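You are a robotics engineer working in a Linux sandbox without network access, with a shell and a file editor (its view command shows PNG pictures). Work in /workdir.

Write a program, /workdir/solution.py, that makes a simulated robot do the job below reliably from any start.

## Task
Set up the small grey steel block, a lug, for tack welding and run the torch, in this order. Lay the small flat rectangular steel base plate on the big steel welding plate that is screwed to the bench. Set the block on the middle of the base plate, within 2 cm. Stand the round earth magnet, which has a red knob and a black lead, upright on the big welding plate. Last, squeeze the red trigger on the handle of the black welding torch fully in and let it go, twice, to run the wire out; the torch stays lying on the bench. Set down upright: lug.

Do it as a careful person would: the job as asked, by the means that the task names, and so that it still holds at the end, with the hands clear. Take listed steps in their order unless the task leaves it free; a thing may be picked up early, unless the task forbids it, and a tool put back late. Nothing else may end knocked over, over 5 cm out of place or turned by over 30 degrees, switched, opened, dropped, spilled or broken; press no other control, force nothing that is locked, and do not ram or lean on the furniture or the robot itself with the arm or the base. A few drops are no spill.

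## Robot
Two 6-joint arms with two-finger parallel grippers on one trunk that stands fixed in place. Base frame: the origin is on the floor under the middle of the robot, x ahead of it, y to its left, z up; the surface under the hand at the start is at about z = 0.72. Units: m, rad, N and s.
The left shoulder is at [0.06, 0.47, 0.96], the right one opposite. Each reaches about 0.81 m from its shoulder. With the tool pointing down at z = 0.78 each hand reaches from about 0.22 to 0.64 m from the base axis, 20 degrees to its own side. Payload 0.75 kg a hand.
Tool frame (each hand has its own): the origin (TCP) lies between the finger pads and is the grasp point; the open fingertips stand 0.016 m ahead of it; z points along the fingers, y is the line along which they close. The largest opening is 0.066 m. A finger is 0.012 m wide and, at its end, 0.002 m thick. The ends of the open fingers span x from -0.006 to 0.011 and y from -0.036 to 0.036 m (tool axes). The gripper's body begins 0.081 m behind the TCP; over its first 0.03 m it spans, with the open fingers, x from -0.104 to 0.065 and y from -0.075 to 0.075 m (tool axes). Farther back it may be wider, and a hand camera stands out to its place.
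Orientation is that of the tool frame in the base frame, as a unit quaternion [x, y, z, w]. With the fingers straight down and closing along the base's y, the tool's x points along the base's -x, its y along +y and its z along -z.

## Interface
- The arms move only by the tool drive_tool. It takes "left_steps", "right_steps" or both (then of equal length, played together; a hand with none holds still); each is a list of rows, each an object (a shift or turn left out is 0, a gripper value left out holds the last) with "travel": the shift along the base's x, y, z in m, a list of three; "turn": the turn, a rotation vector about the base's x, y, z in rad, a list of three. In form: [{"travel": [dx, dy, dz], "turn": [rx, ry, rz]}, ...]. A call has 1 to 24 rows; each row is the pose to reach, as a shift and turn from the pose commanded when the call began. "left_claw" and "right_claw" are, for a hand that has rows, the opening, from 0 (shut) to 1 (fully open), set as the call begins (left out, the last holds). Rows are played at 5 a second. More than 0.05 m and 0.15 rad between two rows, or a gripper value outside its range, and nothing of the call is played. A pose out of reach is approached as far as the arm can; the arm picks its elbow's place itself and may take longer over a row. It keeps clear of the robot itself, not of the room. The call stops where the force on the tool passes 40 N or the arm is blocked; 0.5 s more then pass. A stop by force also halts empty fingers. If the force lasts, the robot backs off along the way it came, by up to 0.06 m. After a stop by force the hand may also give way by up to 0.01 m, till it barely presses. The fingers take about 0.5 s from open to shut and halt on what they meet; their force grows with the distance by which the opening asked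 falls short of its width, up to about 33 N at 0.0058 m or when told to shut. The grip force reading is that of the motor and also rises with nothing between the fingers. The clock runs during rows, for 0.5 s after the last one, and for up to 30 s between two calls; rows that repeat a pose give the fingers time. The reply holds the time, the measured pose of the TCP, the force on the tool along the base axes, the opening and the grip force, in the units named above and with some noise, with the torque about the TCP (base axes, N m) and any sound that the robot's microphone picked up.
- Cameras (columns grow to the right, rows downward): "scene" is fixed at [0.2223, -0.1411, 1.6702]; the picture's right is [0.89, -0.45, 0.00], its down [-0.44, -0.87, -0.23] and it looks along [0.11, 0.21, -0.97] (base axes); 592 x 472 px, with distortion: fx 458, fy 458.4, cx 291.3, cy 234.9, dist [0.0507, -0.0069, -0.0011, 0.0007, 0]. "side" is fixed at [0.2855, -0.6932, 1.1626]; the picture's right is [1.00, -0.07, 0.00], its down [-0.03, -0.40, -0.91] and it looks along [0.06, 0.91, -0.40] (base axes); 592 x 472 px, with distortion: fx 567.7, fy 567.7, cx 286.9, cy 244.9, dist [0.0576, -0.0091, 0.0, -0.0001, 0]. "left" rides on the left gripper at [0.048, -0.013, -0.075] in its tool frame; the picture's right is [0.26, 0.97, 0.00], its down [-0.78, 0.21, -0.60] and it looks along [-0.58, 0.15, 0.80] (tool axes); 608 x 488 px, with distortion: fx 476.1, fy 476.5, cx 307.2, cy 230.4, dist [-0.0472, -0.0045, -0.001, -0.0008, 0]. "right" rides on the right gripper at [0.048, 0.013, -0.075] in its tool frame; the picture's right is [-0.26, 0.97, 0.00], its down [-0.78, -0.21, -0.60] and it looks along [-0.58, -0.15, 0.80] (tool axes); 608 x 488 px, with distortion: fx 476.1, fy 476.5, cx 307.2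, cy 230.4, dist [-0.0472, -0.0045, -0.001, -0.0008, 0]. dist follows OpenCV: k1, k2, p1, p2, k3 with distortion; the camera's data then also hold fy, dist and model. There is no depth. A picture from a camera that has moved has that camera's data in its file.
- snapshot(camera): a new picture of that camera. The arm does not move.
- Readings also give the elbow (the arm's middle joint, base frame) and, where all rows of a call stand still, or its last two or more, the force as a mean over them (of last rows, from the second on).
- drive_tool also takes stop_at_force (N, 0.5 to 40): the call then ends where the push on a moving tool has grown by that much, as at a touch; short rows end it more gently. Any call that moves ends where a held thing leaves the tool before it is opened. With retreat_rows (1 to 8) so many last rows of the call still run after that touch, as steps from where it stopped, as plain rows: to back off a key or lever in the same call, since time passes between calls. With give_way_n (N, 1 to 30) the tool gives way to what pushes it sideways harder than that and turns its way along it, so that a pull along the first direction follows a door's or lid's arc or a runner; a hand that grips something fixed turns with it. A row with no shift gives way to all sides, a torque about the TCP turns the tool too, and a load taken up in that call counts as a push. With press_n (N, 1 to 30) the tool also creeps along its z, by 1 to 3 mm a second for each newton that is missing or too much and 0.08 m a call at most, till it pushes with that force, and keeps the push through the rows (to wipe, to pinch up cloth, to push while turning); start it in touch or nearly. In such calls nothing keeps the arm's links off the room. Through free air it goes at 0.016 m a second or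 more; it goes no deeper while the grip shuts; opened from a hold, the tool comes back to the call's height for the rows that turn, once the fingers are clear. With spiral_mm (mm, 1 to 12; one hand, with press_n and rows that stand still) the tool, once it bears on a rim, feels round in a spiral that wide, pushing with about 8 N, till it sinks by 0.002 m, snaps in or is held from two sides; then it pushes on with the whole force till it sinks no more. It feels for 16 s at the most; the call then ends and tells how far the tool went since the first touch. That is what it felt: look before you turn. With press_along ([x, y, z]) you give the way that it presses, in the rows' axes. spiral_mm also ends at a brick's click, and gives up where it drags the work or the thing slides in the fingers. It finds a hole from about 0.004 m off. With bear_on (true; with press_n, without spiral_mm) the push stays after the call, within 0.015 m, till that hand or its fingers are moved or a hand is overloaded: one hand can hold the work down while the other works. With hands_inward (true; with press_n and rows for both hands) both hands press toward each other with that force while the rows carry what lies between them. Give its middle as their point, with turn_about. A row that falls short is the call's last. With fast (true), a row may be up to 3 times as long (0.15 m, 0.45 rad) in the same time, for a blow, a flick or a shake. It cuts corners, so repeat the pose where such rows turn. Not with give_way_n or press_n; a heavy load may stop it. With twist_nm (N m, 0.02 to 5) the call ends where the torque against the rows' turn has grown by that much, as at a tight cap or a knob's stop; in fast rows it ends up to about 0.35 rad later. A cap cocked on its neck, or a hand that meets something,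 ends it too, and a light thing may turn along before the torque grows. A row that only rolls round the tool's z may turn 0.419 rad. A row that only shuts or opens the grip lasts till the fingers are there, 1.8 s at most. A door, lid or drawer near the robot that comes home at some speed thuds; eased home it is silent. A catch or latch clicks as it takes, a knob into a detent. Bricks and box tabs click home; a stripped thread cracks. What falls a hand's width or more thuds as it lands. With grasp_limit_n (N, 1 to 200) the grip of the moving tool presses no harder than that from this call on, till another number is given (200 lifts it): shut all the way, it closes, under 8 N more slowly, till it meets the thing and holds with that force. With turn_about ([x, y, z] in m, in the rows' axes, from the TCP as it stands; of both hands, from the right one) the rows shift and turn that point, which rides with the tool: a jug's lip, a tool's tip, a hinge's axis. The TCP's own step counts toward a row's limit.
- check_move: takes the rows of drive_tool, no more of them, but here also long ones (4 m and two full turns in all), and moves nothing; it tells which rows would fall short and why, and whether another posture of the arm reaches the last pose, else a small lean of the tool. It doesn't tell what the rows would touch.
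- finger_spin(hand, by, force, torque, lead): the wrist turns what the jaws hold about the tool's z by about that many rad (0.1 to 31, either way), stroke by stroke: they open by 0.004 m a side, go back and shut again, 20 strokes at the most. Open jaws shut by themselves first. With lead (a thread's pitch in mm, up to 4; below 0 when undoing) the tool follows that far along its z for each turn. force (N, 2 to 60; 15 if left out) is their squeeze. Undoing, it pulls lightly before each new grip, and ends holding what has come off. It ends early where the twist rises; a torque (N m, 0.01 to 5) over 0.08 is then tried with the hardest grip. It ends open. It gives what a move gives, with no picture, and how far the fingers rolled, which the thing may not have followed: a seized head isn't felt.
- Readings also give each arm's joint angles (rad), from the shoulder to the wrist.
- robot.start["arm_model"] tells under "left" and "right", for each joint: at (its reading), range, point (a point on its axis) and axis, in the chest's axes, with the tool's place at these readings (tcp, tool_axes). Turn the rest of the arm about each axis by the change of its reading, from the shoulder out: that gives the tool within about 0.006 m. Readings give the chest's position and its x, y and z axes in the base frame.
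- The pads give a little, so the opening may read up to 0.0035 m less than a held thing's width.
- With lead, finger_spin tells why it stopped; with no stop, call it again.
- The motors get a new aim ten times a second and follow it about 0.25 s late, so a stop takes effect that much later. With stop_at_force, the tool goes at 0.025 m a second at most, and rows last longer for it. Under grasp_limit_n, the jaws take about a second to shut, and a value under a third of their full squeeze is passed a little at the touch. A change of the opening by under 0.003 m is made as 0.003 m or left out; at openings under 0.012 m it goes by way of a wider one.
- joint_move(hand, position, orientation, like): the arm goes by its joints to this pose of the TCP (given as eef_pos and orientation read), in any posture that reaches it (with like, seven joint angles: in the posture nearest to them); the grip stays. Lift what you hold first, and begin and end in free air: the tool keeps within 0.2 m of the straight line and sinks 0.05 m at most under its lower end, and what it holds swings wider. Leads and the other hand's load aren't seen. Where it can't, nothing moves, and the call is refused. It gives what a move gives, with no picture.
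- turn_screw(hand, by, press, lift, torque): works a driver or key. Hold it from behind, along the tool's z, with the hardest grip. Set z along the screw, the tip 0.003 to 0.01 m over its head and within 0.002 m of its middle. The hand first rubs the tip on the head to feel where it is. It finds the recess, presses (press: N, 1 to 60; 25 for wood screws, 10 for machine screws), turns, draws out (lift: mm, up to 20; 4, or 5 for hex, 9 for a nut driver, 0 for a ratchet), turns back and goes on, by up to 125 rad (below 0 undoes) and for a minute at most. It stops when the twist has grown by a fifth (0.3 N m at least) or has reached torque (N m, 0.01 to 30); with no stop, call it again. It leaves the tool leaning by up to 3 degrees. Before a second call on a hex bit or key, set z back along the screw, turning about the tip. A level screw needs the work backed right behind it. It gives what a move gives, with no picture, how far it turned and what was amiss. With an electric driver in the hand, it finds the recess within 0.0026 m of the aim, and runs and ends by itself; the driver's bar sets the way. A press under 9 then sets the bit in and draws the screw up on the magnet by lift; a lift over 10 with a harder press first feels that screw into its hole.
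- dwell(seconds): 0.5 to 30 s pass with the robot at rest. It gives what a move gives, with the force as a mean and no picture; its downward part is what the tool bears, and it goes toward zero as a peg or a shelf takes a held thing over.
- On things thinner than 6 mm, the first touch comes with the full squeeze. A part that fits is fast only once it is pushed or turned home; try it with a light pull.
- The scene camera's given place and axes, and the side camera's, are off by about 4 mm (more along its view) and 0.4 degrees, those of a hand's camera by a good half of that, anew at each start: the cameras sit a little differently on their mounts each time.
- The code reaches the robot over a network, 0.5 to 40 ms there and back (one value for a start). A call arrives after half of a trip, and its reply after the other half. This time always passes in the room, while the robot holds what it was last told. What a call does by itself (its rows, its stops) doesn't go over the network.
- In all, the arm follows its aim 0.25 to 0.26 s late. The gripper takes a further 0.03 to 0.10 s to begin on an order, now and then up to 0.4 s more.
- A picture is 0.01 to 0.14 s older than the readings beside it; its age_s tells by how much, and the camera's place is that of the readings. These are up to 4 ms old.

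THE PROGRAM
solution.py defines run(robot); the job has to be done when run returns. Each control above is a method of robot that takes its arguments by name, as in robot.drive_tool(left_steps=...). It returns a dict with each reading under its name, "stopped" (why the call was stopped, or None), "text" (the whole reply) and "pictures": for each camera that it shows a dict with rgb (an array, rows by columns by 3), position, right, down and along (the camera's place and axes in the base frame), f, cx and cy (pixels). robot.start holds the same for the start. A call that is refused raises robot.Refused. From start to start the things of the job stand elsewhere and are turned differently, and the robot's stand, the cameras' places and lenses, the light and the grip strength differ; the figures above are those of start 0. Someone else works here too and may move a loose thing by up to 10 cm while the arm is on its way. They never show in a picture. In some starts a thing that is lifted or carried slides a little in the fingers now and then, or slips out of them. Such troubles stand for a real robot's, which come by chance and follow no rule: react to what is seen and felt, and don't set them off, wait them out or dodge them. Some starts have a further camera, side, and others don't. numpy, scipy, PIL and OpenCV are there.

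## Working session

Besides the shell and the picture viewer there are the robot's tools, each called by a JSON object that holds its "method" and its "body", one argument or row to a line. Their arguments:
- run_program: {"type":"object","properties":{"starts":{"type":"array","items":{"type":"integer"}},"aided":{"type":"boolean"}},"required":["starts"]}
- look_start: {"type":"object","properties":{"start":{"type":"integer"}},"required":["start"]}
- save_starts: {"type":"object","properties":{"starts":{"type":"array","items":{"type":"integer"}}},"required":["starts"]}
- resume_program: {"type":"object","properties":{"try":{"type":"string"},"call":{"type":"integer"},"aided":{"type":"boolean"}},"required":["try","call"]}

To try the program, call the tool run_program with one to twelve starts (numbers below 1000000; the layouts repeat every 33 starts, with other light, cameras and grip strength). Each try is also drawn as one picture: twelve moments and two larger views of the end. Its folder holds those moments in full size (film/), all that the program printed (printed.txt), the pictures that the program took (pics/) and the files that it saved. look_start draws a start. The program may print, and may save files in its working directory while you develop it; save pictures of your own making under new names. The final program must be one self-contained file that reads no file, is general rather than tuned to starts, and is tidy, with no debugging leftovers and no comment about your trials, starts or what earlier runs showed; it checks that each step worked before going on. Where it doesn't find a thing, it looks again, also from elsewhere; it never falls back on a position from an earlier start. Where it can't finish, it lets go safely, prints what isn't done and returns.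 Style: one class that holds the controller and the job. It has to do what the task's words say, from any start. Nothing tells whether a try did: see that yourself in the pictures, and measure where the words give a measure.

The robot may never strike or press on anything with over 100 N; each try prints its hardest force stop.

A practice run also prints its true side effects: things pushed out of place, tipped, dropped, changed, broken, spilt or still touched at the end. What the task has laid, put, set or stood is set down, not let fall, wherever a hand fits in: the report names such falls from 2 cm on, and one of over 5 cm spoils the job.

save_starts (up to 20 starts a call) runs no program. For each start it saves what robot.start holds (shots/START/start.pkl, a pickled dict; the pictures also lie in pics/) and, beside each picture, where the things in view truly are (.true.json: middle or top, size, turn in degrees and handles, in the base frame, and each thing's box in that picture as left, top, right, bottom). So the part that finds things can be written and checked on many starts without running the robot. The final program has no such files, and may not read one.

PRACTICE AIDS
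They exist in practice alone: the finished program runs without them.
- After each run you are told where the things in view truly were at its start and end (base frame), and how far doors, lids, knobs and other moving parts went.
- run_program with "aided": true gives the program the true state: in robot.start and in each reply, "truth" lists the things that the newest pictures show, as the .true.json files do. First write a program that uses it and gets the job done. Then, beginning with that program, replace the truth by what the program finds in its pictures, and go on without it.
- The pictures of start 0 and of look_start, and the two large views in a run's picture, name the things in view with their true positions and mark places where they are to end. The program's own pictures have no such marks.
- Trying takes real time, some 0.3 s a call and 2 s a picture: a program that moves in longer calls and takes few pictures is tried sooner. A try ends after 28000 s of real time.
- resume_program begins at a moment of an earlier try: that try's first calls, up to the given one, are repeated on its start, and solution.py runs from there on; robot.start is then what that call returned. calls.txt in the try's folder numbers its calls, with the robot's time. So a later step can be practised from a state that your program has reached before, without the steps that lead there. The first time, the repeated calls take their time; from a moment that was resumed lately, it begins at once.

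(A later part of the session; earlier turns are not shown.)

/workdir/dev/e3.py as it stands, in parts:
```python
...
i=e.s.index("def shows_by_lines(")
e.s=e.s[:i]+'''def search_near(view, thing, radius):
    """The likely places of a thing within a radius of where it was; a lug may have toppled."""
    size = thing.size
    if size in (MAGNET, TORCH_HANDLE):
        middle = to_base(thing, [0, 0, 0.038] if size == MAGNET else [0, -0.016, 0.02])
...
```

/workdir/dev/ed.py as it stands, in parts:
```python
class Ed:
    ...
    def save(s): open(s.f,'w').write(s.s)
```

```bash
cd /workdir/runs/065_start280; ls; cat printed.txt; grep -n "" trace.txt | sed -n 1,400p | awk 'length<260' | tail -n +95 | head -90
```

```text
calls.txt
film
film.png
log.pkl
pics
printed.txt
solution.py
trace.txt
Not done: standing the earth magnet on the welding plate; squeezing the torch's trigger twice.
real 1506 calls 407 clock 1483.5
95:SURVEY #80 earth magnet  (622.2,-138.3,720) 0.0 0.90/0.25 (615.6,-604.8,720) 0.0
96:SURVEY #80 steel base plate  (588.8,343.2,732) 142.5 1.03/0.49 (766.8,164.0,732) 127.5
97:SURVEY #80 steel lug  (369.0,195.7,720) 150.0 0.74/0.30 (582.0,-326.0,720) 0.0
98:  #81 t246.0 l to (347.1,208.4,841.2) 330.0 -10.0 err [ 0.6 -3.1  2.4] [0.1 0.2] F[-11.   9.   1.] w65.9 41
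99:  top 0.98 [0. 0. 1.]
100:  #82 sight (0.04, 0.02, 0.03) (369.0,195.7,720) 150.0 -> (376.8,195.7,720) 154.0  share 1.00 tilt [0.4 0.3 0. ] rise 6.3 mount 1.00
101:SURVEY inspect (369.0,195.7,720) 150.0 ('(376.8,195.7,720) 154.0', (0.04, 0.02, 0.03), array([ 78.5, 246. ]))
102:PLAN steel lug left cost 0.5 turn 180 lean 10 goal (588.8,343.2,740) 160.0
103:  #83 t251.2 l to (541.0,360.6,872.8) 340.0 10.0 err [ 0.4  2.8 -1.4] [-0.1 -0.3] F[-15.   2.   2.] w65.9 41
104:  #84 sight (0.1, 0.06, 0.008) (588.8,343.2,732) 142.5 -> (591.2,342.6,732) 139.8  share 0.92 tilt [ 0.1 -0.   0. ] rise 2.8 mount 1.00
105:  #85 t255.0 l to (343.8,211.8,830.0) 334.0 10.0 err [-2.2 -0.8 -0.2] [ 0.2 -0.1] F[ 5. -3. -7.] w65.9 41
106:  top 0.99 [0. 0. 1.]
107:  #86 sight (0.04, 0.02, 0.03) (376.8,195.7,720) 154.0 -> (376.7,194.4,720) 153.3  share 0.88 tilt [ 0.6  0.4 -0. ] rise 6.1 mount 1.00
108:  #87 t257.4 l to (372.6,196.5,792.0) 333.3 10.0 err [ 1.5 -1.1  0.8] [-0.  -0.2] F[-10.   7.   4.] w65.9 40
109:  top 0.99 [0. 0. 1.]
110:  #88 sight (0.04, 0.02, 0.03) (376.7,194.4,720) 153.3 -> (375.8,194.5,720) 154.0  share 1.00 tilt [ 0.8  1.3 -0. ] rise 5.4 mount 1.00
111:  #89 t259.0 l to (373.5,195.6,780.1) 334.0 10.0 err [ 2.4 -0.3  0.2] [-0.1  0.2] F[ 3. -2.  6.] w65.9 40
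112:  #90 t261.2 l to (378.2,193.3,750.6) 334.0 10.0 err [-1.6  1.1  1.2] [0.1 0.3] F[-8.  8.  6.] w65.9 40
113:  #91 fingers 0.0 w 19.5 grip 26.4 at (377.4,193.7,751.5) -25.7 10.4 None
114:  #92 t264.9 l to (377.4,193.7,801.5) -25.7 10.4 err [-2.   0.  -4.8] [-0.3 -0.7] F[ -1.   1. -11.] w19.5 40
115:  #93 t267.2 l to (593.8,341.7,800.6) 340.0 10.0 err [-119.  -108.1    0.3] [-3.2  1.4] F[ 3. -2.  1.] w0.0 40
116:Setback: the left hand stopped in row 7 (left hand): the held thing left the tool; the commanded pose is now the measured one.
117:  #94 t268.4 l to (474.8,233.6,802.9) -23.2 11.4 err [-1.5 -0.5 -2. ] [-0.1 -0.3] F[ 6. -4. -8.] w0.0 touch
118:  #95 fingers 1.0 w 65.7 grip 0.0 at (473.5,233.0,801.3) -23.3 11.2 None
119:  #96 t272.1 l to (473.5,233.0,861.3) -23.3 11.2 err [-1.4  0.9 -3.3] [ 0.1 -0.3] F[-1.  0. -9.] w65.7 40
120:  #97 t277.7 l to (0.0,210.0,970.0) -103.1 0.0 err [ 0.2 -1.8 -0.6] [-0.1  0. ] F[ -2. -12.   0.] w65.7 40
121:SURVEY #98 torch trigger  (561.2,-204.1,720) 270.7 0.94/-1.42 (525.2,-204.5,720) 90.7
122:SURVEY #98 earth magnet  (622.1,-138.2,720) 0.0 0.89/0.25 (615.6,-604.8,720) 0.0
123:SURVEY #98 steel base plate  (584.0,346.8,732) 142.5 0.97/0.53 (553.4,358.7,732) 165.0
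124:SURVEY #98 steel lug  (462.0,211.3,720) 120.0 0.73/0.30 (227.2,-39.4,720) 75.0
125:  #100 t292.4 l to (438.2,220.0,841.2) 340.0 -10.0 err [-0.2  2.3  0.6] [-0.1 -0.1] F[ 3. -3.  5.] w65.7 40
126:  top 0.99 [0. 0. 1.]
127:  #101 sight (0.04, 0.02, 0.03) (462.0,211.3,720) 120.0 -> (466.8,210.8,720) 110.9  share 1.00 tilt [-1.2  0.1 -0. ] rise 3.9 mount 1.00
128:SURVEY inspect (462.0,211.3,720) 120.0 ('(466.8,210.8,720) 110.9', (0.04, 0.02, 0.03), array([ 10.2, 179.3]))
129:PLAN steel lug left cost 0.7 turn 90 lean -10 goal (584.0,346.8,740) 110.0
130:  #108 t328.6 l to (593.6,350.3,883.6) 200.0 -10.0 err [-0.2 -0.8 -2. ] [-0.  -0.1] F[ 0. -0.  2.] w65.7 40
131:  #109 sight (0.1, 0.06, 0.008) (584.0,346.8,732) 142.5 -> (591.2,342.1,732) 140.0  share 0.94 tilt [-0.3 -0.4 -0. ] rise 2.8 mount 1.00
132:  #112 t342.0 l to (471.2,212.4,837.2) 200.9 -10.0 err [-0.3  0.2  3.4] [-0.  -0.1] F[ 16. -10.  -4.] w65.7 40
133:  top 0.99 [0. 0. 1.]
134:  #113 sight (0.04, 0.02, 0.03) (466.8,210.8,720) 110.9 -> (465.0,211.1,720) 111.0  share 1.00 tilt [-0.5  0.5 -0. ] rise 5.0 mount 1.00
135:  #114 t344.3 l to (453.4,206.6,790.6) 201.0 -10.0 err [ 1.9 -0.  -0.6] [0.1 0.3] F[ 4. -1.  6.] w65.7 37
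136:  top 0.99 [0. 0. 1.]
137:  #115 sight (0.04, 0.02, 0.03) (465.0,211.1,720) 111.0 -> (465.0,211.4,720) 110.8  share 1.00 tilt [-0.6  1.   0. ] rise 3.1 mount 1.00
138:  #116 t345.8 l to (455.4,207.7,778.7) 200.8 -10.0 err [-0.8  0.1 -0.5] [0.1 0. ] F[ 3. -2.  5.] w65.7 37
139:  #117 t348.0 l to (460.2,209.6,749.2) 200.8 -10.0 err [-0.9 -1.2  1.1] [-0.1 -0.2] F[-13.   8.   6.] w65.7 37
140:  #118 fingers 0.0 w 39.5 grip 25.9 at (460.9,208.0,750.5) -159.2 -10.5 None
141:  #119 t351.7 l to (460.9,208.0,800.5) -159.2 -10.5 err [-1.2  1.7 -5.3] [-0.1  0.3] F[ -1.  -1. -10.] w39.5 37
142:  #121 t361.4 l to (586.4,340.3,799.2) 200.0 -10.0 err [0.3 0.4 2.5] [-0.1 -0.1] F[-11.   3.   2.] w39.5 37
143:  #122 t364.5 l to (586.4,340.3,795.2) 200.0 -10.0 err [ 0.6 -0.1  1.8] [ 0.3 -0.6] F[ 3. -0.  3.] w39.5 37
144:  #124 t370.8 l to (586.4,340.3,777.2) 200.0 -10.0 err [-1.4 -0.9 -3.7] [-0.1  0.7] F[-16.   3.   2.] w39.5 touch
145:  #125 t374.0 l to (586.4,340.3,772.2) -160.0 -10.0 err [ 1.  -0.6 -0.6] [-0.1  0. ] F[ 7. -2.  6.] w39.5 touch
146:  #126 t377.1 l to (586.4,340.3,767.2) -160.0 -10.0 err [ 1.5 -0.5  4.4] [ 0.  -0.2] F[-11.   3.   5.] w39.5 touch
147:  #127 t380.3 l to (586.4,340.3,762.2) -160.0 -10.0 err [ 2.3 -1.5  7. ] [ 0.  -0.3] F[-11.   4.   8.] w39.5 touch
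148:  #128 t383.4 l to (586.4,340.3,757.2) -160.0 -10.0 err [ 4.9 -2.2 11.9] [-0.1 -0.8] F[ 0.  1. 13.] w39.5 touch
149:  #129 t386.6 l to (586.4,340.3,759.2) -160.0 -10.0 err [ 5.5 -2.8 11.1] [-0.1 -0.8] F[-9.  2.  1.] w39.5 touch
150:  #130 fingers 1.0 w 65.5 grip 0.0 at (592.8,337.4,770.2) -160.1 -11.0 None
151:  #132 t398.5 l to (592.8,337.4,830.2) -160.1 -11.0 err [ 0.3 -0.6 -1. ] [-0.3  0.1] F[ 5. -1. -8.] w65.5 37
152:  #135 t414.8 l to (0.0,210.0,970.0) -103.1 0.0 err [-0.9 -0.8 -1.5] [0.2 0.4] F[ -2. -13.   0.] w65.5 37
153:SURVEY #136 torch trigger  (561.6,-200.8,720) 272.8 0.69/-1.49 (637.2,-137.1,720) 291.3
154:SURVEY #136 earth magnet  (622.1,-138.2,720) 0.0 0.90/0.29 (614.6,-605.5,720) 0.0
155:SURVEY #136 steel base plate  (584.6,342.6,732) 142.5 0.94/0.41 (578.0,372.6,732) 82.5
156:SURVEY #136 steel lug  None 0.27/0.27 (226.3,213.5,720) 135.0
157:  #139 t433.4 l to (540.8,362.6,855.0) 340.0 0.0 err [0.8 2.3 3.2] [-0.1  0.1] F[-8.  3.  2.] w65.5 37
158:  #140 sight (0.1, 0.06, 0.008) (584.6,342.6,732) 142.5 -> (591.1,342.9,732) 139.9  share 0.90 tilt [-0.  -0.1 -0. ] rise 1.8 mount 1.00
159:  top 0.98 [0. 0. 1.]
160:  #141 sight (0.04, 0.02, 0.03) (590.5,347.1,740) 110.0 -> (600.7,339.9,740) 109.2  share 0.18 tilt [-0.8 -0.2  0. ] rise 3.2 mount 1.00
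161:SURVEY inspect (584.0,346.8,740) 110.0 ('(594.2,339.6,740) 109.2', (0.04, 0.02, 0.03), array([-9.5, -3.4]))
162:PLAN earth magnet right cost 11.8 turn 10 lean 40 goal (430.0,40.0,720) 20.0
163:  #143 t449.9 l to (0.0,210.0,970.0) -103.1 0.0 err [-0.7 -1.3 -1.8] [ 0.1 -0.4] F[ -1. -13.  -0.] w65.5 37
164:  #148 t472.6 r to (553.1,-150.3,854.0) 10.0 20.1 err [ 0.1 -1.  -2.4] [-0.2 -1.1] F[2. 1. 5.] w65.9 44
165:  #149 sight (0.05, 0.05, 0.046) (622.1,-138.2,720) 0.0 -> (624.0,-131.2,720) 0.0  share 1.00 tilt [0.7 1.2 0. ] rise -2.8 mount 0.86
166:  #151 t480.3 r to (615.0,-132.8,819.1) 10.0 40.0 err [-1.   1.3 -2.7] [ 0.1 -0.2] F[-9. -7.  4.] w65.9 44
167:  #153 t489.0 r to (621.0,-131.8,783.3) 10.0 40.0 err [ 0.9 -0.6  1. ] [-0.1  0.3] F[ 0. -1.  3.] w65.9 44
168:  #154 sight (0.05, 0.05, 0.046) (624.0,-131.2,720) 0.0 -> (618.4,-127.9,720) -0.0  share 1.00 tilt [2.5 2.2 0. ] rise -3.2 mount 0.86
169:  #156 t495.4 r to (617.9,-128.0,768.3) 10.0 40.0 err [1.2 1.4 4.4] [0.4 0.3] F[-9. -7.  9.] w65.9 44
170:  #157 sight (0.05, 0.05, 0.046) (618.4,-127.9,720) -0.0 -> (618.5,-126.9,720) -0.0  share 1.00 tilt [3.1 2.8 0. ] rise -3.1 mount 0.86
171:  #159 t501.8 r to (619.0,-126.9,762.6) 10.0 40.0 err [1.6 2.1 6.9] [0.5 0.9] F[-8. -6. 12.] w65.9 44
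172:  #160 t506.2 r to (619.0,-126.9,762.6) 10.0 40.0 err [ 2.1 -3.6  3.7] [-0.   0.3] F[-4. -4. 11.] w65.9 44
173:  #161 t510.6 r to (619.0,-126.9,762.6) 10.0 40.0 err [1.8 1.5 4.5] [0.  0.4] F[-10. -11.  17.] w65.9 44
174:  #162 fingers 0.0 w 33.0 grip 25.9 at (620.5,-126.0,765.2) 9.7 40.2 None
175:  #164 t518.6 r to (620.5,-126.0,793.2) 9.7 40.2 err [-10.1  -0.9 -27. ] [ 0.3 -2.5] F[ 1.  2. -2.] w32.8 touch
176:PLAN draw in
177:  #166 t524.9 r to (620.5,-186.0,765.2) 9.7 40.2 err [-6.5 13.3 -0.5] [ 0.7 -0.1] F[11. 13. -2.] w32.8 44
178:  #167 t526.0 r to (614.0,-172.7,764.7) 10.4 40.1 err [ 1.9  1.  -0.7] [-0.6  0.2] F[-12. -11.  18.] w32.8 44
179:  #168 fingers 1.0 w 65.9 grip 0.2 at (613.8,-170.0,760.0) 9.8 39.7 None
180:  #170 t536.3 r to (613.8,-170.0,820.0) 9.8 39.7 err [ -5.7   0.5 -15.3] [-0.8 -1.3] F[10.  6. -6.] w65.7 44
181:  #173 t549.5 r to (0.0,-210.0,970.0) 103.1 0.0 err [-1.5 -1.5 -3.8] [ 0.2 -0.4] F[-2. 13.  0.] w65.7 44
182:SURVEY #174 torch trigger  (561.2,-207.2,720) 270.7 0.94/-1.43 (625.3,-166.7,720) 291.3
183:SURVEY #174 earth magnet  (610.6,-167.2,720) 0.0 0.91/0.29 (614.6,-605.5,720) 0.0
184:SURVEY #174 steel base plate  (586.4,345.0,732) 142.5 0.95/0.50 (575.0,373.0,732) 82.5
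```

```bash
cd /workdir/runs/065_start280; grep -n "" trace.txt | sed -n 184,260p | cut -c1-220; sed -n 195,222p calls.txt | cut -c1-200; ls pics | sed -n 1,200p | tr '\n' ' '
```

```text
184:SURVEY #174 steel base plate  (586.4,345.0,732) 142.5 0.95/0.50 (575.0,373.0,732) 82.5
185:SURVEY #174 steel lug  None 0.32/0.30 (228.0,-392.0,720) 90.0
186:  #177 t568.4 l to (551.0,355.3,855.0) 340.0 0.0 err [0.3 1.2 0.3] [-0.4  0.1] F[-8.  2.  1.] w65.5 37
187:  #178 sight (0.1, 0.06, 0.008) (586.4,345.0,732) 142.5 -> (591.4,342.9,732) 139.7  share 0.90 tilt [ 0.  -0.3  0. ] rise 1.3 mount 1.00
188:  top 0.97 [0. 0. 1.]
189:  #179 sight (0.04, 0.02, 0.03) (599.2,337.5,740) 109.2 -> (600.3,339.3,740) 110.1  share 0.26 tilt [-1.1 -0.1  0. ] rise 3.0 mount 1.00
190:SURVEY inspect (594.2,339.6,740) 109.2 ('(595.3,341.4,740) 110.1', (0.04, 0.02, 0.03), array([-9.3, -2.6]))
191:PLAN earth magnet right cost 11.6 turn 20 lean 30 goal (430.0,40.0,720) 30.0
192:  #182 t587.5 l to (0.0,210.0,970.0) -103.1 0.0 err [-1.2 -1.1 -0.2] [0.2 0.1] F[ -1. -13.  -0.] w65.5 37
193:  #184 t597.8 r to (545.6,-190.8,853.8) 20.0 20.1 err [-0.2 -0.9 -1.5] [-0.3 -0.3] F[-4. -3.  2.] w65.7 44
194:  #185 sight (0.05, 0.05, 0.046) (610.6,-167.2,720) 0.0 -> (610.3,-160.3,720) 0.0  share 0.96 tilt [ 0.7  1.  -0. ] rise -2.2 mount 0.88
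195:  #187 t608.1 r to (611.7,-159.8,822.5) 20.0 30.0 err [-1.1  0.   0.5] [0.2 0.4] F[2. 2. 5.] w65.7 44
196:  #189 t616.8 r to (611.7,-159.8,784.5) 20.0 30.0 err [ 1.2  1.  -1. ] [-0.1 -0.5] F[-11.  -8.   4.] w65.7 44
197:  #190 sight (0.05, 0.05, 0.046) (610.3,-160.3,720) 0.0 -> (608.9,-160.6,720) 0.0  share 0.99 tilt [2.2 2.5 0. ] rise -2.4 mount 0.88
198:  #192 t623.3 r to (610.3,-160.1,768.5) 20.0 30.0 err [-0.2  0.2  2.5] [0.2 0.3] F[-4. -4.  6.] w65.7 44
199:  #193 sight (0.05, 0.05, 0.046) (608.9,-160.6,720) 0.0 -> (607.9,-158.8,720) 0.0  share 1.00 tilt [ 2.7  3.5 -0. ] rise -2.8 mount 0.88
200:  #194 t627.9 r to (609.3,-158.3,762.5) 20.0 30.0 err [ 0.9 -0.7  2.6] [0.1 0.1] F[-12.  -8.   5.] w65.9 44
201:  #195 fingers 0.0 w 38.0 grip 26.0 at (609.3,-156.0,764.7) 20.4 30.2 None
202:  #197 t640.3 r to (609.3,-156.0,792.7) 20.4 30.2 err [ -3.1  -1.2 -10.4] [ 0.2 -1. ] F[11.  7. -3.] w37.8 touch
203:  #199 t646.7 r to (609.3,-156.0,809.7) 20.4 30.2 err [-1.8  1.2 -3.3] [-0.2 -0.5] F[  9.   6. -11.] w37.8 44
204:  #203 t664.1 r to (430.9,41.1,792.5) 50.0 30.0 err [ 4.2 -3.5  3.3] [-0.1  0.6] F[3. 2. 2.] w38.2 44
205:  #204 t667.2 r to (430.9,41.1,788.5) 50.0 30.0 err [ 0.2 -1.7 -1.8] [-0.  -0.3] F[-2. -4.  2.] w38.0 44
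206:  #206 t673.5 r to (430.9,41.1,770.5) 50.0 30.0 err [-0.4 -2.5 -0.8] [-0.3 -0.2] F[-2. -8. -1.] w38.0 touch
207:  #207 t676.7 r to (430.9,41.1,765.5) 50.0 30.0 err [-1.6 -0.2  1.5] [-0.1 -0.2] F[ -7. -14.   2.] w38.0 touch
208:  #208 t679.8 r to (430.9,41.1,760.5) 50.0 30.0 err [-0.   1.6  5.4] [-0.1  0.3] F[-1. -6.  2.] w38.0 touch
209:  #209 t683.0 r to (430.9,41.1,762.5) 50.0 30.0 err [0.6 3.2 5. ] [0.  0.5] F[ 3.  2. -8.] w38.0 touch
210:  #210 fingers 1.0 w 65.9 grip 0.2 at (431.1,45.2,768.0) 49.7 30.6 None
211:  #212 t694.4 r to (431.1,45.2,828.0) 49.7 30.6 err [0.7 2.7 5.9] [-0.5  0.4] F[-0. -3. -9.] w65.9 44
212:  #216 t713.1 r to (0.0,-210.0,970.0) 103.1 0.0 err [0.4 3.8 3. ] [0.5 1.1] F[-1. 12.  1.] w65.9 44
213:SURVEY #217 torch trigger  (562.0,-209.5,720) 268.1 0.93/-1.44 (526.0,-208.4,720) 88.1
214:SURVEY #217 earth magnet  (278.2,-64.3,720) 0.0 0.65/0.29 (614.6,-605.5,720) 0.0
215:SURVEY #217 steel base plate  (585.5,343.7,732) 135.0 0.95/0.49 (557.8,357.1,732) 172.5
216:SURVEY #217 steel lug  None 0.30/0.29 (219.6,-377.0,720) 165.0
217:  #220 t730.9 l to (552.1,357.1,855.0) 340.0 0.0 err [ 0.3  1.  -0.9] [-0.  -0.2] F[-2.  0.  3.] w65.5 37
218:  #221 sight (0.1, 0.06, 0.008) (585.5,343.7,732) 135.0 -> (591.3,343.2,732) 139.7  share 0.89 tilt [ 0.1 -0.3  0. ] rise 1.8 mount 1.00
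219:  top 0.98 [0. 0. 1.]
220:  #222 sight (0.04, 0.02, 0.03) (601.1,340.9,740) 110.1 -> (600.1,339.6,740) 110.2  share 0.30 tilt [-1.1 -0.3  0. ] rise 3.2 mount 1.00
221:SURVEY inspect (595.3,341.4,740) 110.1 ('(594.3,340.0,740) 110.2', (0.04, 0.02, 0.03), array([-8.8, -3.7]))
222:PLAN earth magnet left cost 1.0 turn 80 lean -30 goal (556.0,173.0,732) 30.0
223:  #226 t753.6 l to (283.4,-34.6,871.2) 80.0 -30.0 err [ 0.9 -0.2  1.8] [-0.1  0. ] F[ 10. -17.  -4.] w65.5 37
224:  #227 sight (0.05, 0.05, 0.046) (278.2,-64.3,720) 0.0 -> None share 0.19 tilt [-1.1 -0.3  0. ] rise 3.2 mount 1.00
225:Setback: the hand does not see the thing as it was.
226:  #229 t761.3 l to (0.0,210.0,970.0) -103.1 0.0 err [ 1.4 -0.2 -2.4] [0.8 0.2] F[ -1. -12.   2.] w65.5 37
227:SURVEY #230 torch trigger  (561.3,-201.3,720) 264.9 0.68/-1.63 (286.2,-62.6,720) 291.5
228:SURVEY #230 earth magnet  (278.6,-65.4,720) 0.0 0.56/0.25 (615.6,-604.8,720) 0.0
229:SURVEY #230 steel base plate  (584.0,346.8,732) 142.5 0.94/0.38 (575.6,383.8,732) 75.0
230:SURVEY #230 steel lug  None 0.29/0.28 (216.4,373.4,720) 45.0
231:  #233 t778.9 l to (551.1,355.8,855.0) 340.0 0.0 err [-2.  -0.8  1.9] [-0.5 -0.1] F[-12.   3.   2.] w65.5 37
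232:  #234 sight (0.1, 0.06, 0.008) (584.0,346.8,732) 142.5 -> (591.2,342.9,732) 139.7  share 0.90 tilt [ 0.  -0.3 -0. ] rise 1.5 mount 1.00
233:  top 0.98 [0. 0. 1.]
234:  #235 sight (0.04, 0.02, 0.03) (601.5,336.2,740) 110.2 -> (600.1,340.1,740) 108.9  share 0.27 tilt [-0.7  0.1  0. ] rise 3.7 mount 1.00
235:SURVEY inspect (594.3,340.0,740) 110.2 ('(592.9,344.0,740) 108.9', (0.04, 0.02, 0.03), array([-8.8, -3.1]))
236:PLAN earth magnet left cost 1.0 turn 260 lean 30 goal (556.1,143.0,732) 40.0
237:  #240 t806.2 l to (288.1,-11.5,863.3) 260.0 11.5 err [ 0.4  0.1 -0.8] [-0.1 -0.1] F[ 4. -6.  3.] w65.5 37
238:  #241 sight (0.05, 0.05, 0.046) (278.6,-65.4,720) 0.0 -> None share 0.29 tilt [-0.7  0.1  0. ] rise 3.7 mount 1.00
239:Setback: the hand does not see the thing as it was.
240:  #244 t818.2 l to (0.0,210.0,970.0) -103.1 0.0 err [ 0.8 -0.6 -0.4] [0.2 0.4] F[ -1. -11.  -1.] w65.5 37
241:SURVEY #245 torch trigger  (561.5,-206.0,720) 272.8 0.93/-1.47 (525.6,-207.7,720) 92.8
242:SURVEY #245 earth magnet  (278.2,-64.3,720) 0.0 0.55/0.21 (614.6,-605.5,720) 0.0
243:SURVEY #245 steel base plate  (586.4,345.0,732) 142.5 0.92/0.44 (551.8,340.3,732) 22.5
244:SURVEY #245 steel lug  None 0.29/0.27 (547.0,-427.7,720) 105.0
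245:  #248 t835.8 l to (547.6,351.9,855.0) 350.0 0.0 err [-0.3  0.4  1.8] [-0.1 -0.4] F[-9.  2.  2.] w65.5 37
246:  #249 sight (0.1, 0.06, 0.008) (586.4,345.0,732) 142.5 -> (591.2,342.6,732) 139.8  share 0.90 tilt [-0.2 -0.3 -0. ] rise 1.8 mount 1.00
247:  top 0.97 [0. 0. 1.]
248:  #250 sight (0.04, 0.02, 0.03) (597.7,341.5,740) 108.9 -> (599.0,339.2,740) 109.9  share 0.27 tilt [-1.3  0.2  0. ] rise 2.2 mount 1.00
249:SURVEY inspect (592.9,344.0,740) 108.9 ('(594.2,341.7,740) 109.9', (0.04, 0.02, 0.03), array([-8.2, -2.1]))
250:PLAN earth magnet left cost 1.6 turn 310 lean 20 goal (555.8,203.0,732) 0.0
251:  #256 t866.2 l to (243.6,-23.1,863.0) 310.0 11.5 err [-1.  -0.7  0.6] [0.2 0.4] F[ 3. -6. -5.] w65.5 37
252:  #257 sight (0.05, 0.05, 0.046) (278.2,-64.3,720) 0.0 -> None share 0.22 tilt [-1.3  0.2  0. ] rise 2.2 mount 1.00
253:Setback: the hand does not see the thing as it was.
254:  #259 t874.9 l to (0.0,210.0,970.0) -103.1 0.0 err [ 2.4 -1.  -4.6] [-0.1 -0.3] F[ -2. -14.  -1.] w65.5 37
255:SURVEY #260 torch trigger  (561.9,-205.5,720) 272.8 0.94/-1.46 (525.9,-207.3,720) 92.8
256:SURVEY #260 earth magnet  (278.6,-65.4,720) 0.0 0.51/0.00 []
257:SURVEY #260 steel base plate  (584.6,342.6,732) 142.5 1.02/0.61 (559.8,361.0,732) 157.5
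258:SURVEY #260 steel lug  None 0.28/0.26 (222.5,-110.0,720) 150.0
259:  #263 t892.4 l to (597.2,339.2,863.8) 140.0 -20.0 err [-1.2  3.4  0.2] [0.2 0.2] F[-8.  1.  0.] w65.5 37
260:  #264 sight (0.1, 0.06, 0.008) (584.6,342.6,732) 142.5 -> (588.9,343.0,732) 139.9  share 0.99 tilt [ 0.3  0.2 -0. ] rise 2.2 mount 1.00
195 634.0 s drive_tool
196 639.4 s drive_tool
197 640.3 s drive_tool
198 645.8 s drive_tool
199 646.7 s drive_tool
200 652.0 s drive_tool
201 657.4 s drive_tool
202 662.7 s drive_tool
203 664.1 s drive_tool
204 667.2 s drive_tool
205 672.6 s drive_tool
206 673.5 s drive_tool
207 676.7 s drive_tool
208 679.8 s drive_tool
209 683.0 s drive_tool
210 684.5 s drive_tool
211 689.9 s drive_tool
212 694.4 s drive_tool
213 699.9 s drive_tool
214 705.2 s drive_tool
215 710.6 s drive_tool
216 713.1 s drive_tool
217 713.1 s snapshot
218 722.4 s drive_tool
219 727.7 s drive_tool
220 730.9 s drive_tool
221 730.9 s snapshot
222 731.1 s snapshot
000_left.json 000_left.png 000_right.json 000_right.png 000_scene.json 000_scene.png 000_side.json 000_side.png 008_scene.json 008_scene.png 011_left.json 011_left.png 013_left.json 013_left.png 025_scene.json 025_scene.png 028_left.json 028_left.png 032_left.json 032_left.png 034_left.json 034_left.png 050_scene.json 050_scene.png 053_left.json 053_left.png 057_left.json 057_left.png 059_left.json 059_left.png 092_scene.json 092_scene.png 095_left.json 095_left.png 097_left.json 097_left.png 099_left.json 099_left.png 101_left.json 101_left.png 106_scene.json 106_scene.png 108_left.json 108_left.png 111_left.json 111_left.png 113_left.json 113_left.png 115_left.json 115_left.png 126_scene.json 126_scene.png 130_left.json 130_left.png 140_left.json 140_left.png 144_left.json 144_left.png 146_left.json 146_left.png 171_scene.json 171_scene.png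 175_left.json 175_left.png 176_left.json 176_left.png 186_right.json 186_right.png 191_right.json 191_right.png 194_right.json 194_right.png 213_scene.json 213_scene.png 217_left.json 217_left.png 218_left.json 218_left.png 225_right.json 225_right.png 231_right.json 231_right.png 234_right.json 234_right.png 260_scene.json 260_scene.png 264_left.json 264_left.png 265_left.json 265_left.png 271_left.json 271_left.png 274_scene.json 274_scene.png 278_left.json 278_left.png 279_left.json 279_left.png 286_left.json 286_left.png 290_scene.json 290_scene.png 294_left.json 294_left.png 295_left.json 295_left.png 303_left.json 303_left.png 306_scene.json 306_scene.png 310_left.json 310_left.png 311_left.json 311_left.png 319_left.json 319_left.png 323_scene.json 323_scene.png 327_left.json 327_left.png 328_left.json 328_left.png 335_left.json 335_left.png 341_scene.json 341_scene.png 345_left.json 345_left.png 346_left.json 346_left.png 352_left.json 352_left.png 357_scene.json 357_scene.png 361_left.json 361_left.png 362_left.json 362_left.png 368_left.json 368_left.png 373_scene.json 373_scene.png 377_left.json 377_left.png 378_left.json 378_left.png 385_left.json 385_left.png 390_scene.json 390_scene.png 394_left.json 394_left.png 395_left.json 395_left.png 408_left.json 408_left.png 412_scene.json 412_scene.png 416_left.json 416_left.png 417_left.json 417_left.png 424_left.json 424_left.png 428_scene.json 428_scene.png 432_left.json 432_left.png 433_left.json 433_left.png 439_left.json 439_left.png 444_scene.json 444_scene.png 448_left.json 448_left.png 449_left.json 449_left.png 455_left.json 455_left.png 
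```

```bash
cd /workdir; cat dev/p2.py
```

```text
# ---------------------------------------------------------------- arms and planning

HANDS = ("left", "right")
SHOULDER = {"left": np.array([0.06, 0.47, 0.96]), "right": np.array([0.06, -0.47, 0.96])}
UPPER_ARM, FOREARM, WRIST = 0.3059, 0.300, 0.1997
JOINT_LOW = np.array([-2.6, -2.8, 0.65, -2.6, 0.25, -2.95])
JOINT_HIGH = np.array([2.6, -0.21, 2.75, 2.6, 2.1, 2.95])
LIFT, ELBOW = 1, 2   # the joints that raise the upper arm and bend the elbow
STRETCHED = 1.25     # an elbow that is bent less than this
PARKED = {"left": np.array([0.0, 0.21, 0.97, -1.8, 0.0]),
          "right": np.array([0.0, -0.21, 0.97, 1.8, 0.0])}

# Boxes to keep clear of, as x, y and z ranges: the robot's platform in the base frame; the
# grinder, its rest, post and buttons, the pot, the welder and the hand tools from the middle
# of the welding plate (x to the right along it, y away from the robot); the torch in its frame.
PLATFORM = ((-0.3, 0.18), (-0.6, 0.6), (0.78, 0.84))
FIXTURES = (((0.365, 0.62), (0.035, 0.35), (0, 0.19)),
            ((0.363, 0.43), (-0.02, 0.035), (0.1, 0.115)),
            ((0.425, 0.438), (0.008, 0.025), (0, 0.11)),
            ((0.46, 0.545), (0.0, 0.045), (0, 0.065)),
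            ((0.25, 0.36), (0.17, 0.28), (0, 0.105)),
            ((0.73, 1.1), (-0.04, 0.4), (0, 0.28)),
            ((-0.36, -0.22), (-0.16, 0.11), (0, 0.04)),
            ((0.0, 0.16), (0.18, 0.26), (0, 0.04)))
TORCH = (((-0.04, 0.12), (-0.021, 0.021), (0, 0.03)),
         ((-0.11, -0.04), (-0.005, 0.015), (0, 0.022)),
         ((-0.19, -0.11), (-0.075, 0.015), (0, 0.022)))

GAPS = (0.004, -0.001, -0.006)   # to those boxes; the smaller ones use up their safety margin

YAWS = np.radians(np.arange(0, 360, 10))
LEANS = np.radians(np.arange(-30, 51, 10))
STAGES = corners(np.arange(0.28, 0.62, 0.03), np.arange(-0.2, 0.25, 0.03), (BENCH_Z,))
LOOKOUTS = corners((0.28, 0.5), np.linspace(-0.4, 0.4, 5), (BENCH_Z,))
MIDDLE = np.array([0.35, 0, BENCH_Z])   # of the bench within reach
PLATE_SPOTS = corners(np.linspace(-0.15, 0.15, 4), (-0.1, 0, 0.1), (WELDING_PLATE[2],))


def tool_axes(poses):
    return about(2, poses[..., 3]) @ about(1, np.pi - poses[..., 4])


def joint_angles(hand, place, axes):
    """Waist, shoulder, elbow, forearm roll, wrist pitch and wrist roll for these tool poses."""
    reach = place - WRIST * axes[..., 2] - SHOULDER[hand]
    span = np.linalg.norm(reach, axis=-1)
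    waist, rise = np.arctan2(reach[..., 1], reach[..., 0]), np.arcsin(reach[..., 2] / span)
    upper, fore = (np.arccos(np.clip((a * a + span ** 2 - b * b) / (2 * a * span), -1, 1))
                   for a, b in ((UPPER_ARM, FOREARM), (FOREARM, UPPER_ARM)))
    w = about(1, rise - fore) @ about(2, -waist) @ axes @ about(1, -np.pi / 2)
    return np.stack([waist, -rise - upper, upper + fore, np.arctan2(w[..., 1, 0], -w[..., 2, 0]),
                     np.arccos(np.clip(w[..., 0, 0], -1, 1)),
                     np.arctan2(w[..., 0, 1], w[..., 0, 2])], -1)


def tool_pose(hand, q):
    """The tool's place and axes at these joint angles."""
    upper = about(2, q[..., 0]) @ about(1, q[..., 1])
    fore = upper @ about(1, q[..., 2])
    axes = (fore @ about(0, q[..., 3]) @ about(1, q[..., 4]) @ about(0, q[..., 5])
            @ about(1, np.pi / 2))
    return (SHOULDER[hand] + UPPER_ARM * upper[..., 0] + FOREARM * fore[..., 0]
            + WRIST * axes[..., 2]), axes


def step_between(hand, start, end):
    """The tool's shift and turn from one set of joint angles to another."""
    (origin, place), (before, after) = tool_pose(hand, np.array([start, end]))
    return place - origin, Rotation.from_matrix(after @ before.T).as_rotvec()


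def soft_joints(q, stickiness):
    """How far each joint sags under the arm's weight, and how far friction lets it trail."""
    forearm = FOREARM * np.cos(q[LIFT] + q[ELBOW])
    reach = UPPER_ARM * np.cos(q[LIFT]) + forearm
    return (np.array([0, 0.063 * reach, 0.02 * forearm, 0, 0, 0]),
            np.array([0.002, stickiness * max(reach, 0.25), 0.0065, 0.001, 0.002, 0.002]))


def pose_of(place, axes):
    yaw = np.arctan2(-axes[0, 1], axes[1, 1])
    return np.r_[place, yaw, np.arctan2(axes[:2, 2] @ [np.cos(yaw), np.sin(yaw)], -axes[2, 2])]


def backed(pose, distance, aside=0.0):
    """The pose drawn back along the fingers, and shifted toward the camera's side."""
    moved = np.array(pose, float)
    moved[..., :3] += tool_axes(moved) @ np.array([aside, 0, -distance])
    return moved


def raised(pose, height):
    return pose + np.array([0, 0, height, 0, 0])


def bearing_of(hand, place):
    """The direction in which a place lies from the shoulder."""
    return np.arctan2(place[1] - SHOULDER[hand][1], place[0] - SHOULDER[hand][0])


def swung(hand, pose, angle):
    """The pose to which the waist alone takes the hand."""
    place = SHOULDER[hand] + about(2, angle) @ (pose[:3] - SHOULDER[hand])
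    return np.r_[place, pose[3] + angle, pose[4]]


def path_through(hand, stops, stride):
    """Poses a stride apart from stop to stop, ending gently.

    The wrist swings round the shoulder, so the arm is nowhere more stretched than at a stop.
    """
    stops = np.array(stops, float)
    offset = backed(stops, WRIST)[:, :2] - SHOULDER[hand][:2]
    bearing = np.arctan2(offset[:, 1], offset[:, 0])
    z, yaw, lean = stops[:, 2:].T
    polar = np.c_[np.hypot(*offset.T), bearing, z, wrap(yaw - bearing), lean]
    rows = []
    for a, b in zip(polar, polar[1:]):
        d = b - a
        shift = np.linalg.norm([d[0], d[1] * max(a[0], b[0]), d[2]])
        turn = np.hypot(d[1] + d[3], d[4])
        count = int(np.ceil(max(shift / stride, turn / 0.12, 1e-6)))
        rows += [a + d * (k + 1) / count for k in range(count)]
    rows.insert(-1, b - 0.3 * d / count)
    radius, bearing, z, yaw, lean = np.array(rows).T
    path = np.c_[radius * np.cos(bearing), radius * np.sin(bearing), z, yaw + bearing, lean]
    path[:, :2] += SHOULDER[hand][:2] + WRIST * tool_axes(path)[:, :2, 2]
    return path


def in_turns(start, end, bend):
    """Steps between two sets of joint angles, each with the joint that moves alone, if any.

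    In a stretched arm the friction of shoulder and elbow together reads as a force that would
    stop it. So they move in turns, with the shoulder always on the raised side of the way
    and the elbow going by no more than `bend` at a time. With no `bend` they move together.
    """
    if not bend or min(start[ELBOW], end[ELBOW]) > STRETCHED:
        return [(end, None)]
    way = np.linspace(start, end, 2 + int(abs(end - start)[ELBOW] / bend))
    rising, steps = end[LIFT] < start[LIFT], []
    for a, b in zip(way, way[1:]):
        middle = np.array(a if rising else b)
        middle[LIFT] = min(a[LIFT], b[LIFT])
        steps += zip((middle, b), (LIFT, ELBOW) if rising else (ELBOW, LIFT))
    return steps


def gripper_balls(hand):
    """Balls (x, y, z, radius) in the tool frame that cover the gripper; the fingers come first."""
    fingers = [(0.003, side * y, z, r) for side in (-1, 1) for y, z, r in
               ((0.034, 0.011, 0.005), (0.038, -0.005, 0.01), (0.042, -0.025, 0.016),
                (0.049, -0.055, 0.025))]
    rail = [(0, y, -0.088, 0.022) for y in (-0.058, -0.02, 0.02, 0.058)]
    camera = (0.052, -0.013 if hand == "left" else 0.013, -0.082, 0.02)
    body = [(-0.095, 0, -0.112, 0.03), (-0.055, 0, -0.115, 0.032)]
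    return np.array(fingers + rail + [camera] + body + [(0, 0, z, 0.04) for z in (-0.13, -0.2)])


def extent(thing):
    """The thing as an obstacle: its frame and its box."""
    length, width, height = thing.size
    return thing, ((-length / 2, length / 2), (-width / 2, width / 2), (0, height))


def higher_than(level, obstacles):
    return [(frame, box) for frame, box in obstacles if frame.foot[2] + box[2][1] > level + 0.003]


def distance_to(obstacles, points):
    """How far each point is from the nearest obstacle."""
    nearest = np.ones(np.shape(points)[:-1])
    for frame, box in obstacles:
        low, high = np.array(box).T
        local = to_local(frame, points)
        nearest = np.minimum(nearest, np.linalg.norm(local - np.clip(local, low, high), axis=-1))
    return nearest


def awkwardness(hand, poses, obstacles, load=np.zeros((0, 4)), least_gap=GAPS[0]):
    """The cost of each pose: it rises near a joint's limit or an obstacle, to infinity."""
    axes = tool_axes(poses)
    q = joint_angles(hand, poses[..., :3], axes)
    margin = np.minimum(q - JOINT_LOW, JOINT_HIGH - q)
    cost = np.where(margin.min(-1) > 0, (np.clip(1 - margin / 0.4, 0, 1) ** 2).sum(-1), np.inf)
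    cost += 8 * np.maximum(STRETCHED - q[..., ELBOW], 0) ** 2
    possible = np.isfinite(cost)
    balls = np.vstack([gripper_balls(hand), load])
    centres = poses[possible][:, None, :3] + balls[:, :3] @ axes[possible].swapaxes(1, 2)
    gaps = distance_to(obstacles, centres) - balls[:, 3]
    over_bench = (centres[..., 2] - balls[:, 3] - BENCH_Z)[:, 8:len(balls) - len(load)]
    gap = np.minimum(gaps.min(1), over_bench.min(1))
    cost[possible] += np.where(gap > least_gap, 3 * np.maximum(1 - gap / 0.025, 0) ** 2, np.inf)
    return cost


def vantage(hand, pose, obstacles):
    """A pose from which the hand's camera looks down on this one, as upright as the arm lets it."""
    leans = np.minimum(pose[4], (0.2, 0.35, 0.5, 0.7, 0.9))
    poses = backed(np.c_[np.tile(pose[:4], (len(leans), 1)), leans], 0.11, 0.035)
    return poses[(np.minimum(awkwardness(hand, poses, obstacles), 20) + 5 * leans).argmin()]


def way_up(hand, pose, obstacles):
    """The steepest free way off a pose, between straight up and back along the fingers."""
    for way in np.linspace(raised(pose, 1), backed(pose, 1), 5) - pose:
        poses = pose + np.outer((0.02, 0.04, 0.06), way)
        if np.isfinite(awkwardness(hand, poses, obstacles, least_gap=0.008)).all():
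            break
    return way


def grip_of(size):
    """How a thing is held: how far ahead of the TCP and how high on it, the turns of the hand
    against its length that fit with their costs, and the cost of leaning."""
    turns = np.full(len(YAWS), np.inf)
    if size == MAGNET:
        return 0.004, 0.037, np.zeros(len(YAWS)), 1.0
    turns[::18] = 0
    if size == BASE_PLATE:
        return 0.014, 0.002, turns, 8.0
    if size == TORCH_HANDLE:
        return 0.012, 0.015, turns, 3.0
    if size == LUG_FALLEN[0]:
        return 0.012, 0.011, np.roll(turns, 9), 0.5
    if size == LUG_FALLEN[1]:
        return 0.012, 0.022, turns, 0.5
    turns[9::18] = 0.5
    return 0.007, 0.023, turns, 2.0


def grasp_pose(size, foot, yaw, lean):
    """The hand's pose on a thing that stands at foot; the last three may be arrays."""
    depth, height = grip_of(size)[:2]
    angles = np.stack(np.broadcast_arrays(foot[..., 0], yaw, lean)[1:], -1)
    axes = about(2, angles[..., 0]) @ about(1, np.pi - angles[..., 1])
    lift = height + (0.005 * np.abs(np.sin(angles[..., 1:])) if size == BASE_PLATE else 0)
    return np.concatenate([foot + lift * UP - axes @ np.array([0.004, 0, depth]), angles], -1)


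def grasp_costs(hand, size, feet, yaws, room):
    """The cost of holding a thing at each foot, by yaw and lean of the hand.

    `room` holds the obstacles, the gap to them, and the poses at which things have gone wrong.
    """
    feet = np.reshape(feet, (-1, 1, 1, 3))
    obstacles = higher_than(feet[..., 2].max(), room.obstacles)
    poses = grasp_pose(size, feet, yaws[:, None], LEANS)
    cost = awkwardness(hand, poses, obstacles, least_gap=room.gap) + grip_of(size)[3] * LEANS ** 2
    possible = np.isfinite(cost)
    cost[possible] += 0.3 * awkwardness(hand, backed(poses[possible], 0.05), obstacles,
                                        least_gap=room.gap)
    for failed_hand, failed in room.failures:
        apart = wrap(poses - failed) / [0.018, 0.018, 0.018, 0.6, 0.4]
        cost += 1.5 * (failed_hand == hand) * np.exp(-(apart ** 2).sum(-1))
    return cost


def tipping(lug, up):
    """How to tip a lug whose top points along `up`: into which size, by which turns of the hand.

    Tipping brings up the face that lies ahead of the hand. None for a lug that stands right.
    """
    turns = grip_of(lug.size)[2]
    if lug.size in LUG_FALLEN:
        ahead = about(2, lug.yaw + YAWS)[..., 0]
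        return SimpleNamespace(into=LUG, turns=np.where(ahead @ up > -0.5, turns, np.inf))
    if up[2] < -0.5:
        return SimpleNamespace(into=LUG_FALLEN[0], turns=grip_of(LUG_FALLEN[0])[2])
    return None


def place_costs(hand, size, feet, room, tip):
    """The cost of setting a thing down at each foot, by yaw and by the lean at which it was taken.

    A lug is tipped by taking it at the least lean and setting it down at the greatest.
    """
    cost = grasp_costs(hand, tip.into if tip else size, feet, YAWS, room)
    return np.where(LEANS == LEANS[0], cost[..., -1:], np.inf) if tip else cost


def best_transfer(thing, feet, prices, room, tip=None):
    """The easiest way to take a thing and set it down at one of these feet.

    `prices` is the cost of the thing ending at each foot with each of YAWS.
    """
    turn_costs = tip.turns if tip else grip_of(thing.size)[2]
    best = SimpleNamespace(cost=np.inf)
    for hand in HANDS:
        picks = grasp_costs(hand, thing.size, thing.foot, thing.yaw + YAWS, room)[0]
        picks = picks + turn_costs[:, None]
        places = place_costs(hand, thing.size, feet, room, tip)
        for turn, lean in np.argwhere(np.isfinite(picks)):
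            swing = np.abs(wrap(YAWS - thing.yaw - YAWS[turn]))
            total = picks[turn, lean] + places[..., lean] + np.roll(prices, turn, 1) + 0.2 * swing
            spot, yaw = np.unravel_index(total.argmin(), total.shape)
            if total[spot, yaw] < best.cost:
                goal = thing_at(feet[spot], feet[spot][2], YAWS[yaw] - YAWS[turn],
                                tip.into if tip else thing.size)
                best = SimpleNamespace(cost=total[spot, yaw], hand=hand, goal=goal, turn=YAWS[turn],
                                       lean=LEANS[lean], last_lean=LEANS[-1 if tip else lean])
    return best


def onward_costs(size, stages, feet, prices, room, tip):
    """What it costs to bring a thing on to one of these feet from each stage and each of YAWS."""
    turn_costs = tip.turns if tip else grip_of(size)[2]
    onward = np.full((len(stages), len(YAWS)), np.inf)
    for hand in HANDS:
        places = place_costs(hand, size, feet, room, tip) + prices.min(1)[:, None, None]
        whole = (grasp_costs(hand, size, stages, YAWS, room) + places.min((0, 1))).min(-1)
        for turn in np.flatnonzero(np.isfinite(turn_costs)):
            onward = np.minimum(onward, np.roll(whole, -turn, 1) + turn_costs[turn])
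    return onward


def best_route(hand, start, goal, obstacles, load=np.zeros((0, 4))):
    """The stops from start to goal: up, across and down, as low as the obstacles let it be.

    A load is kept above the higher of its two places, and may be drawn back as it is lifted.
    """
    heights, behind = (0, 0.015, 0.035, 0.06, 0.1, 0.16), -np.r_[about(2, start[3])[:, 0], 0, 0]
    least = 0.03 + np.maximum([goal[2] - start[2], start[2] - goal[2]], 0) if len(load) else (0, 0)
    routes, climb = [], 30 if len(load) else 8
    backs = (0, 0.05, 0.09) if len(load) else (0,)
    for up, down, back in itertools.product(heights, heights, backs):
        stops = [start, raised(start, least[0] + up) + back * behind,
                 raised(goal, least[1] + down), goal]
        path = path_through(hand, stops, 0.015)
        away = np.minimum(*(np.linalg.norm(path[:, :3] - end[:3], axis=1) for end in (start, goal)))
        cost = np.where(away > 0.03, awkwardness(hand, path, obstacles, load),
                        awkwardness(hand, path, obstacles))
        worst = np.sort(np.minimum(cost, 30))[-5:].mean()
        routes.append((worst + climb * (up + down) + 3 * back, stops))
    return min(routes, key=lambda route: route[0])[1][1:]
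```

```bash
cd /workdir/runs/065_start280; ls film; python - <<'E'
from PIL import Image
ims=[Image.open(f'pics/{n}.png').convert('RGB') for n in ('213_scene','260_scene','234_right','271_left')]
W=sum(i.width for i in ims[:2]); H=ims[0].height+ims[2].height
o=Image.new('RGB',(1216,H))
o.paste(ims[0],(0,0));o.paste(ims[1],(608,0));o.paste(ims[2],(0,472));o.paste(ims[3],(608,472))
o.save('/workdir/dev/v280.png')
E
```

```text
00_0s.png
01_50s.png
02_129s.png
03_204s.png
04_311s.png
05_471s.png
06_713s.png
07_818s.png
08_937s.png
09_1064s.png
10_1279s.png
11_1484s.png
```

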